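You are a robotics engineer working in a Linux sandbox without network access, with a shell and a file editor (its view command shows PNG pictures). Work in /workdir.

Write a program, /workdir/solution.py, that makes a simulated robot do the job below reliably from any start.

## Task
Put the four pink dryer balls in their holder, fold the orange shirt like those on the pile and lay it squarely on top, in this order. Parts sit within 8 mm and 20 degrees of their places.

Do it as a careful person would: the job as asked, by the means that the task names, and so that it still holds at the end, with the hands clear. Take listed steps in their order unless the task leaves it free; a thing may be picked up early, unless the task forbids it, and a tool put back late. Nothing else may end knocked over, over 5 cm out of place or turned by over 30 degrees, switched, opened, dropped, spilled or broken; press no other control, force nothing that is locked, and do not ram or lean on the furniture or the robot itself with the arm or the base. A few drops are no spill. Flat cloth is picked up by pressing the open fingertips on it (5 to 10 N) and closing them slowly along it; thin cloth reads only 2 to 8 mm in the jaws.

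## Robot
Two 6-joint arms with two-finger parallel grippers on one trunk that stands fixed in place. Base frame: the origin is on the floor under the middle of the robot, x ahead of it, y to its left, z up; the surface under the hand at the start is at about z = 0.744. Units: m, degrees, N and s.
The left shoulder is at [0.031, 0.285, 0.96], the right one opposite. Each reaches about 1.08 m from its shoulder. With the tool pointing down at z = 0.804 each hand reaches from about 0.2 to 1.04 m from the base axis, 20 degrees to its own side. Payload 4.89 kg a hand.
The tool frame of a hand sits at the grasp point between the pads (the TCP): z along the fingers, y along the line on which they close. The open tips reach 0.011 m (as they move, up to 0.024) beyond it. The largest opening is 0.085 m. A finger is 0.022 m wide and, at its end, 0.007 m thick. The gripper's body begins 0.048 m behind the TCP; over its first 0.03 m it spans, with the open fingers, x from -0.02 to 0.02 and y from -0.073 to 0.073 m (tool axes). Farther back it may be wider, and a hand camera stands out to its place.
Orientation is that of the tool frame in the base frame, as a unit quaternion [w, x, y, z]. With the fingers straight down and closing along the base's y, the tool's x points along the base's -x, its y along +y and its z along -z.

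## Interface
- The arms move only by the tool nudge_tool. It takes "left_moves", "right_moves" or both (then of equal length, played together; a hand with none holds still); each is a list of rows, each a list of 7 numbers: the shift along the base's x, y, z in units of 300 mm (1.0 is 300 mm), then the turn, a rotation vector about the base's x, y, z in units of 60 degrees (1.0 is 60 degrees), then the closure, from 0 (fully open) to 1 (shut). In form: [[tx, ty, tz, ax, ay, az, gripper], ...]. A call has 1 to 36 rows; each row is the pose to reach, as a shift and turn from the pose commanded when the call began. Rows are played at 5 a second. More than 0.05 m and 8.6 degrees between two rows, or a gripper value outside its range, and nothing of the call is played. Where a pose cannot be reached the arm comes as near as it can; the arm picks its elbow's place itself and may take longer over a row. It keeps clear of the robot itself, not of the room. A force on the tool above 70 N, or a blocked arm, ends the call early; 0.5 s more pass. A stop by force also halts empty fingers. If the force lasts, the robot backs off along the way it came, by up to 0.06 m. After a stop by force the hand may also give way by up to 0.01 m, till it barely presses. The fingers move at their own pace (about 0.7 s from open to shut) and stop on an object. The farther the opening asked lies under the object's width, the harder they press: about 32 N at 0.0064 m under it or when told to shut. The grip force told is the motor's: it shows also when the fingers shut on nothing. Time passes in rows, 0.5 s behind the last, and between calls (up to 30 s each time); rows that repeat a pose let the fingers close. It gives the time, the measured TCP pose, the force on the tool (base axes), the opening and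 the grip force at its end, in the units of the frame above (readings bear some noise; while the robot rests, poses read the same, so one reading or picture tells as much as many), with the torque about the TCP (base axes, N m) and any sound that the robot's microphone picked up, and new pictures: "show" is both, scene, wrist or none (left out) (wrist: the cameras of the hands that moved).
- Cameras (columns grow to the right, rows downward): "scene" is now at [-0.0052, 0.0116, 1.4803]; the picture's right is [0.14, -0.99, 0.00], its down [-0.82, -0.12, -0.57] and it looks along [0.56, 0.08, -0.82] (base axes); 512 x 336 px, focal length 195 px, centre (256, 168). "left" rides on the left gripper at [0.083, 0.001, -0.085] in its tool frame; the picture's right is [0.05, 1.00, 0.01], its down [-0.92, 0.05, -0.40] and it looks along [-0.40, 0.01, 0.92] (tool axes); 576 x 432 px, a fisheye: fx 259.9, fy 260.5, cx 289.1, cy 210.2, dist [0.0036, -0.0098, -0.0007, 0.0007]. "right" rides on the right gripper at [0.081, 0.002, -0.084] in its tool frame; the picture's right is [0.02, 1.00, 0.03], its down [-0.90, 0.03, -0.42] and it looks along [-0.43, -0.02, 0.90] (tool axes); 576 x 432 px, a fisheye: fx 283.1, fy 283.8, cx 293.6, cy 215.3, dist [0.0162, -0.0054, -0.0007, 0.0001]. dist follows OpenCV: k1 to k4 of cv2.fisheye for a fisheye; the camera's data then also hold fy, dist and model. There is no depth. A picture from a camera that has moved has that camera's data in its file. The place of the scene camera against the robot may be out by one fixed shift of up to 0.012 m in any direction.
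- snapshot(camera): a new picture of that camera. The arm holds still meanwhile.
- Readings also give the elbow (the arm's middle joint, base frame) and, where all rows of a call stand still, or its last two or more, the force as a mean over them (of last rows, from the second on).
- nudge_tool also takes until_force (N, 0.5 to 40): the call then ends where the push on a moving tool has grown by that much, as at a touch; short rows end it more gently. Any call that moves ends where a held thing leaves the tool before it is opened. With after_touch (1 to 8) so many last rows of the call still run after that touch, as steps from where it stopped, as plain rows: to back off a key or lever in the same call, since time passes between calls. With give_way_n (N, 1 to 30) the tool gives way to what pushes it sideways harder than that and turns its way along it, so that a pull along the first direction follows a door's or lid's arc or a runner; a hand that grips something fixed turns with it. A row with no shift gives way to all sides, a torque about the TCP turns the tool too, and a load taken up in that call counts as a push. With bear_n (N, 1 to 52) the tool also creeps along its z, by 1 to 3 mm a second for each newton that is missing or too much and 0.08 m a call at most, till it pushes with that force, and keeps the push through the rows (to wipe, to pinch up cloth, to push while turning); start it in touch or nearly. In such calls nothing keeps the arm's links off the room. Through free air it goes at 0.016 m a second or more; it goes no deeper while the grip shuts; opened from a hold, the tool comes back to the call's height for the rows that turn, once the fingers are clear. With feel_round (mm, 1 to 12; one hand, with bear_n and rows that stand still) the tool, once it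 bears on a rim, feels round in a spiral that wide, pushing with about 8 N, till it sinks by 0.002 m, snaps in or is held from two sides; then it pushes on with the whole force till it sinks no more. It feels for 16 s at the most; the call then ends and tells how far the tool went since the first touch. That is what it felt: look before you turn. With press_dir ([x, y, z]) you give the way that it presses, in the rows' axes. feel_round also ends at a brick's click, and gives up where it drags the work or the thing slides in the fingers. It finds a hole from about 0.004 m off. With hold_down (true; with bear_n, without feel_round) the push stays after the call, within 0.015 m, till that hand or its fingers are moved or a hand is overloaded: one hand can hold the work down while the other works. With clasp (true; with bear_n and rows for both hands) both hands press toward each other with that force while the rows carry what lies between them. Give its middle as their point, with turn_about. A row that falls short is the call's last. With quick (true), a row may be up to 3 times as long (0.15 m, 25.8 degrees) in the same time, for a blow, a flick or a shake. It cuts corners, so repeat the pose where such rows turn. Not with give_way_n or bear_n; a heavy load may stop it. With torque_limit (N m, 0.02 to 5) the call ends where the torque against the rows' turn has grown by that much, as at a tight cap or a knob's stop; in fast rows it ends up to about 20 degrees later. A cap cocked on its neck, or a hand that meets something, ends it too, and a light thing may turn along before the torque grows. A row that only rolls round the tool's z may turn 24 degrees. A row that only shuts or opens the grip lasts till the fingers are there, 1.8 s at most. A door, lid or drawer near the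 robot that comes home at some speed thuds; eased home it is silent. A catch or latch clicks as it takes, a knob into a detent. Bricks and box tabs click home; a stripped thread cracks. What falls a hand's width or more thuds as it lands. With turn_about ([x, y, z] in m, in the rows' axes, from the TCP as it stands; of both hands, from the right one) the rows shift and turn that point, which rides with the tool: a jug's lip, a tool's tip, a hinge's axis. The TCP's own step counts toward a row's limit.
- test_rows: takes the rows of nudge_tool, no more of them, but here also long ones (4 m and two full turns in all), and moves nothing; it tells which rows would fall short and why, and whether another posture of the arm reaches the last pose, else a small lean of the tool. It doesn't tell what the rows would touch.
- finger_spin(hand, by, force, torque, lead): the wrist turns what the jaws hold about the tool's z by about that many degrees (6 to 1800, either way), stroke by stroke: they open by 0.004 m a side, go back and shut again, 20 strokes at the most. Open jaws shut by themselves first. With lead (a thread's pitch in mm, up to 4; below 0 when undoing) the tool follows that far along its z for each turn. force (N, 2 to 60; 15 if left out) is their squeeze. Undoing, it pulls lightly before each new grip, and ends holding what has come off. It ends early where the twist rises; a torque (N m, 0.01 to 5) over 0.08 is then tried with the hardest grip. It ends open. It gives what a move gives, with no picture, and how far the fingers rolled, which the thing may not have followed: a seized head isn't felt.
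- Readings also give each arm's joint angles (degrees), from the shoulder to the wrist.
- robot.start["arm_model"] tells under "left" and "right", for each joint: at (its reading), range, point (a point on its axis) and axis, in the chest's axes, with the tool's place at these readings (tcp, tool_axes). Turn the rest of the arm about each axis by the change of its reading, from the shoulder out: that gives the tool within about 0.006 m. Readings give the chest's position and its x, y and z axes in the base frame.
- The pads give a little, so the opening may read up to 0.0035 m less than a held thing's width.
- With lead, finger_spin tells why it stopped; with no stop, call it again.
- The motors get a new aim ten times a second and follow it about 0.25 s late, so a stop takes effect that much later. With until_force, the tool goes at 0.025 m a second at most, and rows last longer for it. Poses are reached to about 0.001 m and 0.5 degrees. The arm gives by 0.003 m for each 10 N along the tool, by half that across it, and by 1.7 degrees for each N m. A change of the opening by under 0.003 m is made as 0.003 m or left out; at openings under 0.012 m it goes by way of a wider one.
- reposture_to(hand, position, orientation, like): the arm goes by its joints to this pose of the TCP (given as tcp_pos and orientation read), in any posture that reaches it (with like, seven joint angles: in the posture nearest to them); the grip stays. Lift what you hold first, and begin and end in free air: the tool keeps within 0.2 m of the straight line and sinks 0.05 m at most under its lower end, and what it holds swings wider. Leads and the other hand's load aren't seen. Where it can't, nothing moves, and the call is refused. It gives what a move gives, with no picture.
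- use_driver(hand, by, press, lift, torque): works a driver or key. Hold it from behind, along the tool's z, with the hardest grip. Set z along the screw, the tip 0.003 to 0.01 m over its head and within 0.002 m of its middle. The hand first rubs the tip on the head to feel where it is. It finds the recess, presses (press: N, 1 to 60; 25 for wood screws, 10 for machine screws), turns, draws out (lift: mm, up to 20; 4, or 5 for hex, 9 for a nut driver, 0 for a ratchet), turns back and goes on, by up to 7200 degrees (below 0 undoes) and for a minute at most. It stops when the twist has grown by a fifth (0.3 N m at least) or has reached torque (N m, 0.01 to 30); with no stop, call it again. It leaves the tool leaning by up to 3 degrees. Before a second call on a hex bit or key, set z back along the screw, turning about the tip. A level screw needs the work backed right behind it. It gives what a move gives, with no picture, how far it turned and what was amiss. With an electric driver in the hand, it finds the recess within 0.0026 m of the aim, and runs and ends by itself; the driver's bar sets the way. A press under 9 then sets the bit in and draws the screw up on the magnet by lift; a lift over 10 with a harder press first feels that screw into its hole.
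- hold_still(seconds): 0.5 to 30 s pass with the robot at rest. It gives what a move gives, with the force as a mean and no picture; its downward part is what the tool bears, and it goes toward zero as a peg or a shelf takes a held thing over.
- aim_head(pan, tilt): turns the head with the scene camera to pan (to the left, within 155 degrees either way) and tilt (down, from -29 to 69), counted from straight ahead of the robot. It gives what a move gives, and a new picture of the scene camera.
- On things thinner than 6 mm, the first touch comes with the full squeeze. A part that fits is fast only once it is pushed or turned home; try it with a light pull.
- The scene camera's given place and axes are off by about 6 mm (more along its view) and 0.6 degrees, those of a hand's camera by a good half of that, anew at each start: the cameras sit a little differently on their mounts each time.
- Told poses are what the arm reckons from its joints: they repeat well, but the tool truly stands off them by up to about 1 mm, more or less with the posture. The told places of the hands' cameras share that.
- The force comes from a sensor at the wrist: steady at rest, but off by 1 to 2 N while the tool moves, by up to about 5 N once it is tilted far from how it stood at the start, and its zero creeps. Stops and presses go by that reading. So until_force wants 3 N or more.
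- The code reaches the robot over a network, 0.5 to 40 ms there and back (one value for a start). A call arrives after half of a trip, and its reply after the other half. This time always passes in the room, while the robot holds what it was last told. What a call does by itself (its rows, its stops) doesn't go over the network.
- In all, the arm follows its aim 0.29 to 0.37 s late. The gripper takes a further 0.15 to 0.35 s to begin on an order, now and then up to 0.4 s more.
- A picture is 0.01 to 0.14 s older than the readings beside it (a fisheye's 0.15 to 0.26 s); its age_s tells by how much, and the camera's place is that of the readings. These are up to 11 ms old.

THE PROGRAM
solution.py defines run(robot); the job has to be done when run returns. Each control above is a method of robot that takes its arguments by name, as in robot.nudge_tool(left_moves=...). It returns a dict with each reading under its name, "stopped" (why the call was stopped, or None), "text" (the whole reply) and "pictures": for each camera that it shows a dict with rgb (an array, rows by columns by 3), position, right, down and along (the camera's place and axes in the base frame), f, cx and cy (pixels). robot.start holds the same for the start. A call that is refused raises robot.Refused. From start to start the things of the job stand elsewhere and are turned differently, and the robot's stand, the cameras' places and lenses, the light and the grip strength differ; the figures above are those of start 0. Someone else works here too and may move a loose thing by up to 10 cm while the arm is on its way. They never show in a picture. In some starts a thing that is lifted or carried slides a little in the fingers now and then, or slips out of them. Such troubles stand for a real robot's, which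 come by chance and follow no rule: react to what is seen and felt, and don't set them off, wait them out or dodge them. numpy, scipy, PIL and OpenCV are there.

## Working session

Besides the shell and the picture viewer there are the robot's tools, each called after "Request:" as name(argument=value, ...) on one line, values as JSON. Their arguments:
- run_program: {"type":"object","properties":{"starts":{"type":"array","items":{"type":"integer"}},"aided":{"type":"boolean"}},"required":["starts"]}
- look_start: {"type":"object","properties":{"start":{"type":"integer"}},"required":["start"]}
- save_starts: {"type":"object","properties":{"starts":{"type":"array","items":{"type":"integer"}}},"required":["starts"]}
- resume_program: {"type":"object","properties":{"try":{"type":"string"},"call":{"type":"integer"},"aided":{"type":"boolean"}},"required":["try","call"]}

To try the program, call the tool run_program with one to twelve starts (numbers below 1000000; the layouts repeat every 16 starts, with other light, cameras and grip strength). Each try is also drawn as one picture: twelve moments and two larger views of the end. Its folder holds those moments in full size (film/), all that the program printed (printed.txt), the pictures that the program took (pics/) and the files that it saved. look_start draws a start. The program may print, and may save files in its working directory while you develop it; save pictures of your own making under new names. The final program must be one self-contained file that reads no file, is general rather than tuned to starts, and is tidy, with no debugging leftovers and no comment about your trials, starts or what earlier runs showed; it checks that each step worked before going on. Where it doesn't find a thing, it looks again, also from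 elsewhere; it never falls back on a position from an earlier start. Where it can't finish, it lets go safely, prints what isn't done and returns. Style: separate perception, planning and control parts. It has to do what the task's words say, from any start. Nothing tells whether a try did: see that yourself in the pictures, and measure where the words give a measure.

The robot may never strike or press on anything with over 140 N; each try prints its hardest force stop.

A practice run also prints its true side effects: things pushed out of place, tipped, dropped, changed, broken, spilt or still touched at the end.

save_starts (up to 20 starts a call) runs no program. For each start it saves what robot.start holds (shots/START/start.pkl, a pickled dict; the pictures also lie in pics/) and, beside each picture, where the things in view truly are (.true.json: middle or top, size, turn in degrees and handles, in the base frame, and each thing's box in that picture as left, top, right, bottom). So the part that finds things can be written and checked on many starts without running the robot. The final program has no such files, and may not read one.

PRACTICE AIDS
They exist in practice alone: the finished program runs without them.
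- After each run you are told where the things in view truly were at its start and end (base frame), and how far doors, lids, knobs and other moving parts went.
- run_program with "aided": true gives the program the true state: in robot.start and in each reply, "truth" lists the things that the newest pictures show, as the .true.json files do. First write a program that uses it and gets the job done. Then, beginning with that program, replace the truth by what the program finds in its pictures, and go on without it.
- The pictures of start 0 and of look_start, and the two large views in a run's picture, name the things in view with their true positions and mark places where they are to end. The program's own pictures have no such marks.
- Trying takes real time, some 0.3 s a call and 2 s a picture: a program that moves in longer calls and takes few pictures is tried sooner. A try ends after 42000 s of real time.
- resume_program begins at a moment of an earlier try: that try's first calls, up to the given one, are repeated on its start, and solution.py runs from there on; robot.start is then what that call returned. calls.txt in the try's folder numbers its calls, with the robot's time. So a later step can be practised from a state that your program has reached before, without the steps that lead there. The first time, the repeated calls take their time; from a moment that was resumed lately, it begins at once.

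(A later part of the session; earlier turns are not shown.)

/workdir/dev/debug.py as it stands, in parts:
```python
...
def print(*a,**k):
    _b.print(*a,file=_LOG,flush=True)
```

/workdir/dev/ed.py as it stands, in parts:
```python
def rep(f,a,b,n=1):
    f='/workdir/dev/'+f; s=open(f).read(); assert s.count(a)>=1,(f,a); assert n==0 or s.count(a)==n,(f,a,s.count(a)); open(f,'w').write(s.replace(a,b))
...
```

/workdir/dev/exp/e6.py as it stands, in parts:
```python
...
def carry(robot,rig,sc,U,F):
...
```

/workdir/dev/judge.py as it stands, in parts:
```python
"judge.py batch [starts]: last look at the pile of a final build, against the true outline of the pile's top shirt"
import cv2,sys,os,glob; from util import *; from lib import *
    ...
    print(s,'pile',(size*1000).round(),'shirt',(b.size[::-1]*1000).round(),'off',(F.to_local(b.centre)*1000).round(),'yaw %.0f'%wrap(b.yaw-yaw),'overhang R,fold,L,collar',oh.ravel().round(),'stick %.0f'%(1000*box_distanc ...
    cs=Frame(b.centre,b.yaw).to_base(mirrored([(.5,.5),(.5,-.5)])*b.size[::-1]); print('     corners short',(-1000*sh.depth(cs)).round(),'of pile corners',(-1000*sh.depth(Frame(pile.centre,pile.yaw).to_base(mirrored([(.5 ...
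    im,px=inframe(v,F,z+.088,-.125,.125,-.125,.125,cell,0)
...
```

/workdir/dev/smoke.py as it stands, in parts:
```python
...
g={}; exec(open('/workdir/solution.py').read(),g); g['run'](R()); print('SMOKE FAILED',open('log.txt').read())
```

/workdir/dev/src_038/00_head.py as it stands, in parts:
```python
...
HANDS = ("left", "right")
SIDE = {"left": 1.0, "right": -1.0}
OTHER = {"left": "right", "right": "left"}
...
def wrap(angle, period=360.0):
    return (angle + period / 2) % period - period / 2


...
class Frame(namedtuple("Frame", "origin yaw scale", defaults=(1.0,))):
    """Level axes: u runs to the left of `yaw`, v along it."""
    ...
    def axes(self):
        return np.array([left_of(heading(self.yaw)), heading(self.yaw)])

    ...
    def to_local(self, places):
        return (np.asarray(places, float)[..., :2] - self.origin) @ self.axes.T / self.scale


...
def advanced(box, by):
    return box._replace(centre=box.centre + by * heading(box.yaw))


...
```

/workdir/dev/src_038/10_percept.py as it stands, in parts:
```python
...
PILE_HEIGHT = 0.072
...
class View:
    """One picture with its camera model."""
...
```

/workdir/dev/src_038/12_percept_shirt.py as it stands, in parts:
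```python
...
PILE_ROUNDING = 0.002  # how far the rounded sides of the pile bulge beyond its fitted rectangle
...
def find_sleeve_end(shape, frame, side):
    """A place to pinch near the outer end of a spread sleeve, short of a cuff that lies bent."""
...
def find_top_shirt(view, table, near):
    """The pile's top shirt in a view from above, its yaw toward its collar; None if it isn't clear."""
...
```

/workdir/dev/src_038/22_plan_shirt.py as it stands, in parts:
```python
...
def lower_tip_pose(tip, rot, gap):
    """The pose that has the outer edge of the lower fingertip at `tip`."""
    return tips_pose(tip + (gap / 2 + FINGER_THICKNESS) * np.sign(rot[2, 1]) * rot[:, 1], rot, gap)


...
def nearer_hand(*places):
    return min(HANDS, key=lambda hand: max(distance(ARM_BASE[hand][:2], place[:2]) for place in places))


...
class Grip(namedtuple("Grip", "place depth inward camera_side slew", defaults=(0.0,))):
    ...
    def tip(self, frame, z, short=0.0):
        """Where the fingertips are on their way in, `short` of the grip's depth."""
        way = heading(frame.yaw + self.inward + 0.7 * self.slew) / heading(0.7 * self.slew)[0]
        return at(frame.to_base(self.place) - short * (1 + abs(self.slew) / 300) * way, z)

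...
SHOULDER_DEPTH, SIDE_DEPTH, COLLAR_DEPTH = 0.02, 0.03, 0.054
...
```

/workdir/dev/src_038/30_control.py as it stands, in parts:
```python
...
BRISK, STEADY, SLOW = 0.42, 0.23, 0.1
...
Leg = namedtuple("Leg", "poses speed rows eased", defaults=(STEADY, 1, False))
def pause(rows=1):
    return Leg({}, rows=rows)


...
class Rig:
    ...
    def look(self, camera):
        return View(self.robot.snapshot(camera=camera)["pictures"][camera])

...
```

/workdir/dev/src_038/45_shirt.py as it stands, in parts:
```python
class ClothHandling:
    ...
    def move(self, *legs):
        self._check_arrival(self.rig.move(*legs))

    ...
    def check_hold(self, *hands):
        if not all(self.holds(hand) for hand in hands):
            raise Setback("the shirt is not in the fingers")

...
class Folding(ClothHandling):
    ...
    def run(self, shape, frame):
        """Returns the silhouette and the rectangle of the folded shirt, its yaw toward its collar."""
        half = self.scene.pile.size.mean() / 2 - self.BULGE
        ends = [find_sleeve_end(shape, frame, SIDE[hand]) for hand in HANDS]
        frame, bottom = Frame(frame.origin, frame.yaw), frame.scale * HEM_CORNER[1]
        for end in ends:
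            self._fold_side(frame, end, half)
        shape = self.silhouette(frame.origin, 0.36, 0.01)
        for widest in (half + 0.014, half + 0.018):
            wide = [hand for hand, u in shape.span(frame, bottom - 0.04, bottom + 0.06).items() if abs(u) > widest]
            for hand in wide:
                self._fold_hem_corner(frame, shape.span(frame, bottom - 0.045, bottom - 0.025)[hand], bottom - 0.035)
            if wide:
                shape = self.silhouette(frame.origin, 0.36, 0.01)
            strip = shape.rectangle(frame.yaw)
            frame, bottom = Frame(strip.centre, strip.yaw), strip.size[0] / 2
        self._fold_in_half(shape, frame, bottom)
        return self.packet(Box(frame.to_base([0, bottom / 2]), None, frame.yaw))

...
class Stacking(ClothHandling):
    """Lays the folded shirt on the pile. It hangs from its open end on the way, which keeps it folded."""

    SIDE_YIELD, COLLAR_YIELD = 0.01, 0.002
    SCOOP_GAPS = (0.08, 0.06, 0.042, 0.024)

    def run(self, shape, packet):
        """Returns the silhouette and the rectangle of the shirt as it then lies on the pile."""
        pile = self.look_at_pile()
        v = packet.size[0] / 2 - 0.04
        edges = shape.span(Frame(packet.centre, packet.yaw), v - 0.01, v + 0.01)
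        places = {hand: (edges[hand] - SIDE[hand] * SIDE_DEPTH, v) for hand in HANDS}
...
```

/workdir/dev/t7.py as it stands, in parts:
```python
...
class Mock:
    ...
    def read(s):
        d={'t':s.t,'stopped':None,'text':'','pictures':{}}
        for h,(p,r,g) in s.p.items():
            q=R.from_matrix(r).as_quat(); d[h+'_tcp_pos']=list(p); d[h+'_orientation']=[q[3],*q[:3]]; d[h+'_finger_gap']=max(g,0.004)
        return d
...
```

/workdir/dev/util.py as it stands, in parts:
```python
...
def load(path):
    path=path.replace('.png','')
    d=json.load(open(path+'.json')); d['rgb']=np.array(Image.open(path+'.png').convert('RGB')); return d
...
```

View /workdir/pics/m.png

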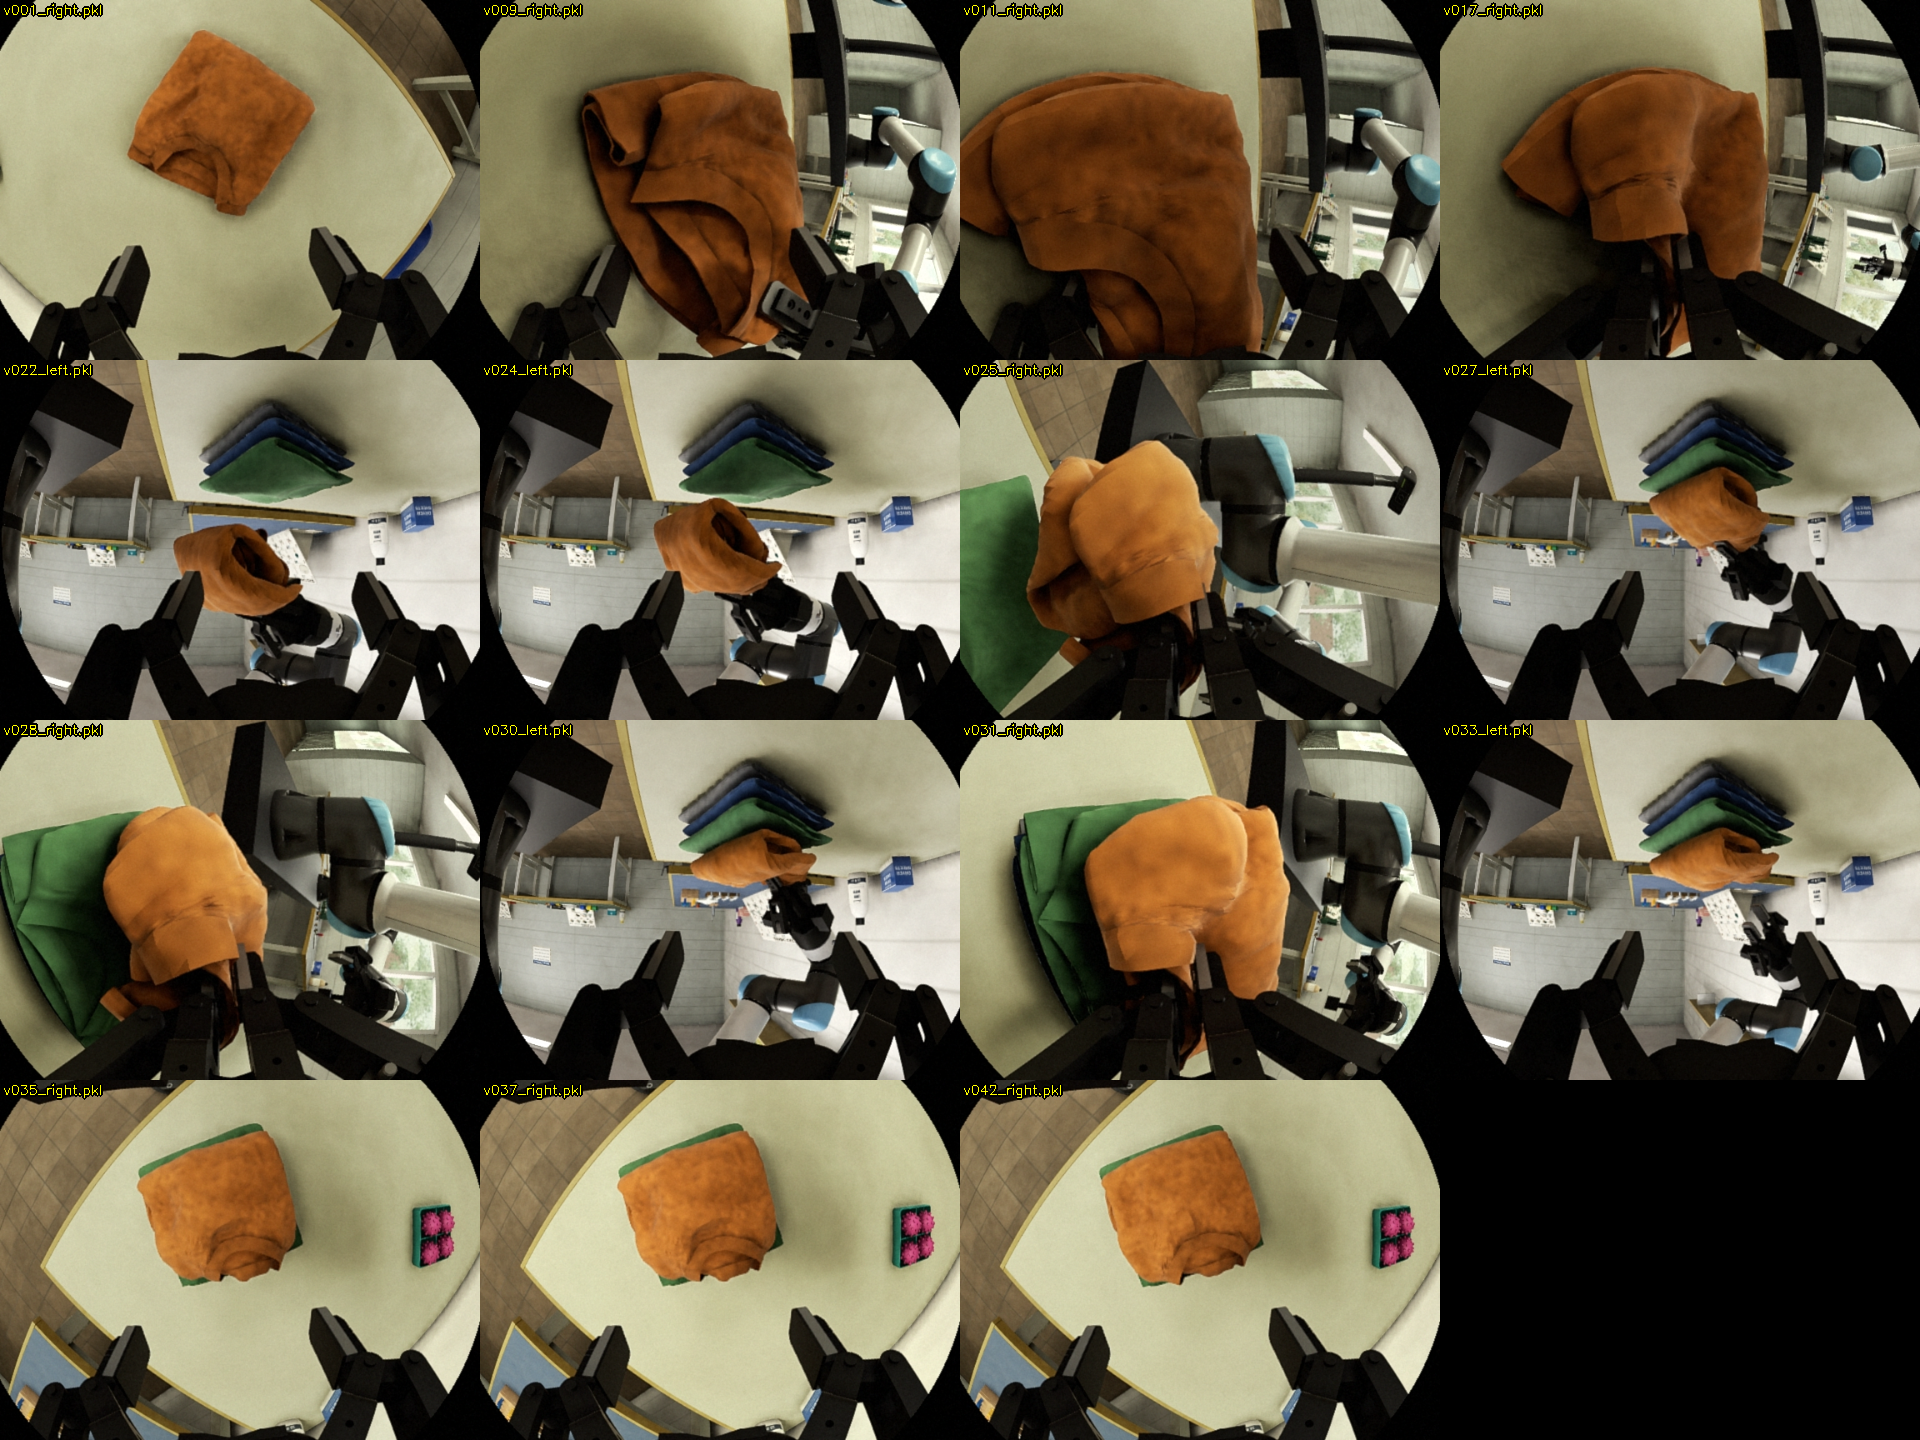

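```bash
cd /workdir/dev && python3 - <<'EOF'
from ed import *
S='src/45_shirt.py'
rep(S,'''        ends = [find_sleeve_end(shape, frame, SIDE[hand]) for hand in HANDS]
''','''        first = nearer_hand(frame.origin)
        ends = [find_sleeve_end(shape, frame, SIDE[hand]) for hand in (first, OTHER[first])]
''')
rep(S,"SIDE_YIELD, COLLAR_YIELD = 0.01, 0.002","SIDE_YIELD, COLLAR_YIELD = 0.009, -0.006")
s=open('judge.py').read()
s=s.replace("    cs=Frame(b.centre","    P=[q for q in (find_top_shirt(View(load(f)),tb,c) for f in over) if q and q.size.min()>.155][-1]; G=Frame(P.centre,P.yaw); l2,h2=np.percentile(G.to_local(sh.outline),(2,98),axis=0); print('     same camera: off',(G.to_local(b.centre)*1000).round(),'yaw %.0f'%wrap(b.yaw-P.yaw),'overhang',((np.array([-l2,h2])-P.size[::-1]/2-PILE_ROUNDING)*1000).ravel().round())\n    cs=Frame(b.centre")
open('judge.py','w').write(s)
EOF
cat > exp/v1.py <<'EOF'
_V=(START//16)%4; print('VARIANT',_V)
if _V==2: COLLAR_DEPTH=0.046
def _state(st,tag,cam='right'):
    rig,sc=st.rig,st.scene; rig.look(cam); t=rig.robot.shirt; F=Frame(np.array([.274,-.743]),sc.pile.yaw); mm=lambda p:(F.to_local(p)*1000).round().astype(int).tolist()
    print('STATE',tag,rig.robot.n,'centre',mm(t['centre']),'neck',mm(t['neck']),round(1000*(t['neck'][2]-sc.z-.072)),'top',round(1000*(t['top_z']-sc.z-.072)),sorted(mm(np.array(t['corners'])),key=yaw_of))
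def _carry1(self,carry,_plain=Stacking._carry):
    if len(carry.grips)>1: return _plain(self,carry)
    sc=self.scene; g=carry.grips['right']; T=advanced(sc.pile,self.COLLAR_YIELD); F=Frame(T.centre,T.yaw); z=sc.z+PILE_HEIGHT
    self.rig.look('right')
    self.move(*[Leg(p,SLOW) for p in carry.rising]); self.check_hold('right')
    self.move(*[Leg(p) for p in carry.crossing],pause(1)); _state(self,'over')
    self.move(*[Leg(p,.08) for p in carry.laying]); _state(self,'lying')
    rot=carry.laying[-1]['right'].rot
    P=lambda short,rise,gap,r=rot:{'right':lower_tip_pose(g.tip(F,z+rise,short),r,gap)}
    if _V==0:
        o,w,r=carry.leaving; self.move(Leg(o,.03),pause(1),Leg(w,.06),Leg(r,.15))
    elif _V in(1,2):
        self.move(Leg(P(.008,.007,.03),.03),Leg(P(.012,.007,.06),.04)); _state(self,'opened')
        self.move(Leg(P(g.depth+.012,.008,.06),.06),Leg(P(g.depth+.016,.07,.06),.15))
    else:
        steep=g.axes(F,33,0)
        self.move(Leg(P(.008,.007,.03),.03),Leg(P(.012,.007,.08),.05)); _state(self,'opened')
        self.move(Leg(P(.028,.007,.08,steep),.08),Leg(P(g.depth+.012,.008,.08,steep),.06),Leg(P(g.depth+.016,.07,.08,steep),.15))
    _state(self,'left')
Stacking._carry=_carry1
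def _pat1(self,packet,_plain=Stacking._pat_flat):
    _plain(self,packet); _state(self,'patted')
Stacking._pat_flat=_pat1
_STRICT=False
EOF
python3 build.py final; python3 judge.py 038 | grep -v corners; python3 judge.py 032 | grep same; MIN=125 python3 build.py pre lab full v1 && python3 smoke.py
```

```text
116 pile [171. 174.] shirt [164. 159.] off [-0. -7.] yaw -1 overhang R,fold,L,collar [ 2.  2. -2. -9.] stick 8 neck 0.93 u=11
     same camera: off [ 1. -8.] yaw -3 overhang [  2.   3.  -1. -11.]
120 pile [171. 175.] shirt [179. 174.] off [-8. -3.] yaw 1 overhang R,fold,L,collar [18.  4. -2. -2.] stick 9 neck 0.84 u=-13
     same camera: off [-3. -0.] yaw -1 overhang [12. -1. -0. -0.]
121 pile [172. 175.] shirt [162. 172.] off [-5.  1.] yaw -1 overhang R,fold,L,collar [ 4. -2. -8.  6.] stick 9 neck 0.84 u=3
     same camera: off [-0. -0.] yaw -3 overhang [-1. -2. -5.  2.]
122 pile [171. 175.] shirt [160. 170.] off [-6. 14.] yaw 3 overhang R,fold,L,collar [  5. -15.  -9.  19.] stick 7 neck 0.82 u=7
     same camera: off [-1. 11.] yaw 1 overhang [  1. -12.  -2.  14.]
123 pile [171. 174.] shirt [170. 167.] off [-2. 10.] yaw 2 overhang R,fold,L,collar [  6. -12.   4.  14.] stick 9 neck 0.82 u=22
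     same camera: off [1. 4.] yaw 0 overhang [ 5. -8.  6.  7.]
124 pile [171. 174.] shirt [160. 167.] off [-18.  13.] yaw -2 overhang R,fold,L,collar [ 15. -14. -23.  15.] stick 5 neck 0.88 u=-16
     same camera: off [-7.  6.] yaw -4 overhang [  7.  -7. -11.  10.]
125 pile [171. 175.] shirt [162. 164.] off [0. 2.] yaw -6 overhang R,fold,L,collar [ 2. -5.  1.  1.] stick 10 neck 0.96 u=1
     same camera: off [3. 5.] yaw -7 overhang [ 0. -6.  6.  5.]
126 pile [171. 174.] shirt [173. 180.] off [-11.   8.] yaw 3 overhang R,fold,L,collar [13. -3. -3. 12.] stick 7 neck 0.67 u=-0
     same camera: off [-7.  6.] yaw 2 overhang [ 5. -5. -2.  6.]
128 pile [171. 174.] shirt [170. 170.] off [-7. 11.] yaw 4 overhang R,fold,L,collar [  8. -11.  -5.  14.] stick 3 neck 0.84 u=-13
     same camera: off [-3.  8.] yaw 2 overhang [ 4. -9. -0.  9.]
129 pile [171. 175.] shirt [170. 157.] off [-4. 14.] yaw -5 overhang R,fold,L,collar [  4. -20.  -2.  19.] stick 15 neck 0.97 u=-25
     same camera: off [ 4. 10.] yaw -6 overhang [ -3. -16.   5.  14.]
130 pile [171. 175.] shirt [170. 171.] off [-8.  3.] yaw 1 overhang R,fold,L,collar [11. -2. -7.  6.] stick 8 neck 0.91 u=-9
     same camera: off [-2.  1.] yaw -0 overhang [ 7. -2. -1.  3.]
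145 pile [171. 175.] shirt [174. 165.] off [-3. 14.] yaw -5 overhang R,fold,L,collar [  8. -16.   1.  19.] stick 12 neck 0.86 u=-20
     same camera: off [ 3. 12.] yaw -7 overhang [  1. -15.   6.  15.]
     same camera: off [ 5. -1.] yaw -1 overhang [-6. -1.  6. -1.]
     same camera: off [-4. -0.] yaw 1 overhang [ 7. -1. -4.  0.]
     same camera: off [4. 6.] yaw -2 overhang [ 0. -5.  3.  3.]
     same camera: off [ 6. -3.] yaw -0 overhang [-3.  3. 10. -2.]
     same camera: off [-0. -7.] yaw -2 overhang [ 4.  4.  2. -8.]
     same camera: off [ 5. -6.] yaw -5 overhang [-3.  7.  5. -6.]
     same camera: off [-7. -7.] yaw -1 overhang [16.  4. -0. -4.]
     same camera: off [ 6. -5.] yaw -3 overhang [-6.  6.  4. -6.]
     same camera: off [-5. -4.] yaw 3 overhang [ 5. -1. -2. -1.]
     same camera: off [ -4. -12.] yaw 3 overhang [  8.  10.  11. -10.]
     same camera: off [  4. -13.] yaw -2 overhang [-13.  17.  -1. -12.]
     same camera: off [-2.  1.] yaw 6 overhang [-1.  3. -3.  2.]
smoke ok
```

```bash
cd /workdir/dev && ls && ls exp src && cat build.py && cat exp/v1.py && ls /workdir/runs | tail -15
```

```text
base0.py
build.py
c1.py
c2.pkl
c2.py
c3.py
c4.py
c5.py
c6.py
c7.py
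c8.py
cam0.py
debug.py
e1.py
ed.py
ends.py
ev.sh
exp
fin.py
hm.py
judge.py
judge2.py
lay.py
lib.py
lib_old.py
lint.py
mock.py
mont.py
necks.pkl
necks.py
piles.pkl
prof.npy
rays_snippet.txt
sheet.py
side.py
sl.pkl
sl.py
sl2.py
sl3.py
smoke.py
solution_032.py
solution_038.py
sq.py
sq2.py
src
src_011
src_012
src_014
src_015
src_023
src_028
src_031
src_032
src_038
stages.py
t1.py
t10.py
t11.py
t12.py
t13.py
t14.py
t15.py
t16.py
t17.py
t18.py
t19.py
t2.py
t20.py
t21.py
t22.py
t23.py
t24.py
t25.py
t26.py
t27.py
t3.py
t30.py
t31.py
t32.py
t33.py
t34.py
t35.py
t36.py
t37.py
t38.py
t39.py
t4.py
t40.py
t5.py
t6.py
t7.py
t8.py
t9.py
tops.py
util.py
zoom.py
exp:
b12.py
b14.py
b23.py
balls.py
cl.py
col.py
e10.py
e11.py
e12.py
e13.py
e14.py
e25.py
e26.py
e29.py
e3.py
e33.py
e34.py
e35.py
e36.py
e37.py
e38.py
e4.py
e5.py
e6.py
e7.py
e8.py
e9.py
full.py
lab.py
labrun.py
one.py
pre.py
v1.py

src:
00_head.py
10_percept.py
12_percept_shirt.py
20_plan.py
22_plan_shirt.py
30_control.py
40_job.py
45_shirt.py
50_run.py
import glob,sys,os
os.chdir('/workdir/dev')
def lib(): return ''.join(open(f).read() for f in sorted(glob.glob('src/*.py')))
if __name__=='__main__':
    s=lib(); open('lib.py','w').write(s)
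    if len(sys.argv)>1:
        if sys.argv[1]=='final': s=s.rstrip()+'\n'
        else:
            import time; s+=f'\n_DEADLINE={time.time()+60*float(os.environ.get("MIN",60))}\n'+open('debug.py').read()
            for a in sys.argv[1:]:
                if a!='dbg': s+='\n'+open(f'exp/{a}.py').read()
        compile(s,'s','exec'); open('../solution.py','w').write(s)
_V=(START//16)%4; print('VARIANT',_V)
if _V==2: COLLAR_DEPTH=0.046
def _state(st,tag,cam='right'):
    rig,sc=st.rig,st.scene; rig.look(cam); t=rig.robot.shirt; F=Frame(np.array([.274,-.743]),sc.pile.yaw); mm=lambda p:(F.to_local(p)*1000).round().astype(int).tolist()
    print('STATE',tag,rig.robot.n,'centre',mm(t['centre']),'neck',mm(t['neck']),round(1000*(t['neck'][2]-sc.z-.072)),'top',round(1000*(t['top_z']-sc.z-.072)),sorted(mm(np.array(t['corners'])),key=yaw_of))
def _carry1(self,carry,_plain=Stacking._carry):
    if len(carry.grips)>1: return _plain(self,carry)
    sc=self.scene; g=carry.grips['right']; T=advanced(sc.pile,self.COLLAR_YIELD); F=Frame(T.centre,T.yaw); z=sc.z+PILE_HEIGHT
    self.rig.look('right')
    self.move(*[Leg(p,SLOW) for p in carry.rising]); self.check_hold('right')
    self.move(*[Leg(p) for p in carry.crossing],pause(1)); _state(self,'over')
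    self.move(*[Leg(p,.08) for p in carry.laying]); _state(self,'lying')
    rot=carry.laying[-1]['right'].rot
    P=lambda short,rise,gap,r=rot:{'right':lower_tip_pose(g.tip(F,z+rise,short),r,gap)}
    if _V==0:
        o,w,r=carry.leaving; self.move(Leg(o,.03),pause(1),Leg(w,.06),Leg(r,.15))
    elif _V in(1,2):
        self.move(Leg(P(.008,.007,.03),.03),Leg(P(.012,.007,.06),.04)); _state(self,'opened')
        self.move(Leg(P(g.depth+.012,.008,.06),.06),Leg(P(g.depth+.016,.07,.06),.15))
    else:
        steep=g.axes(F,33,0)
        self.move(Leg(P(.008,.007,.03),.03),Leg(P(.012,.007,.08),.05)); _state(self,'opened')
        self.move(Leg(P(.028,.007,.08,steep),.08),Leg(P(g.depth+.012,.008,.08,steep),.06),Leg(P(g.depth+.016,.07,.08,steep),.15))
    _state(self,'left')
Stacking._carry=_carry1
def _pat1(self,packet,_plain=Stacking._pat_flat):
    _plain(self,packet); _state(self,'patted')
Stacking._pat_flat=_pat1
_STRICT=False
035_start113
036_start113
037_start113
038_start116
038_start120
038_start121
038_start122
038_start123
038_start124
038_start125
038_start126
038_start128
038_start129
038_start130
038_start145
```

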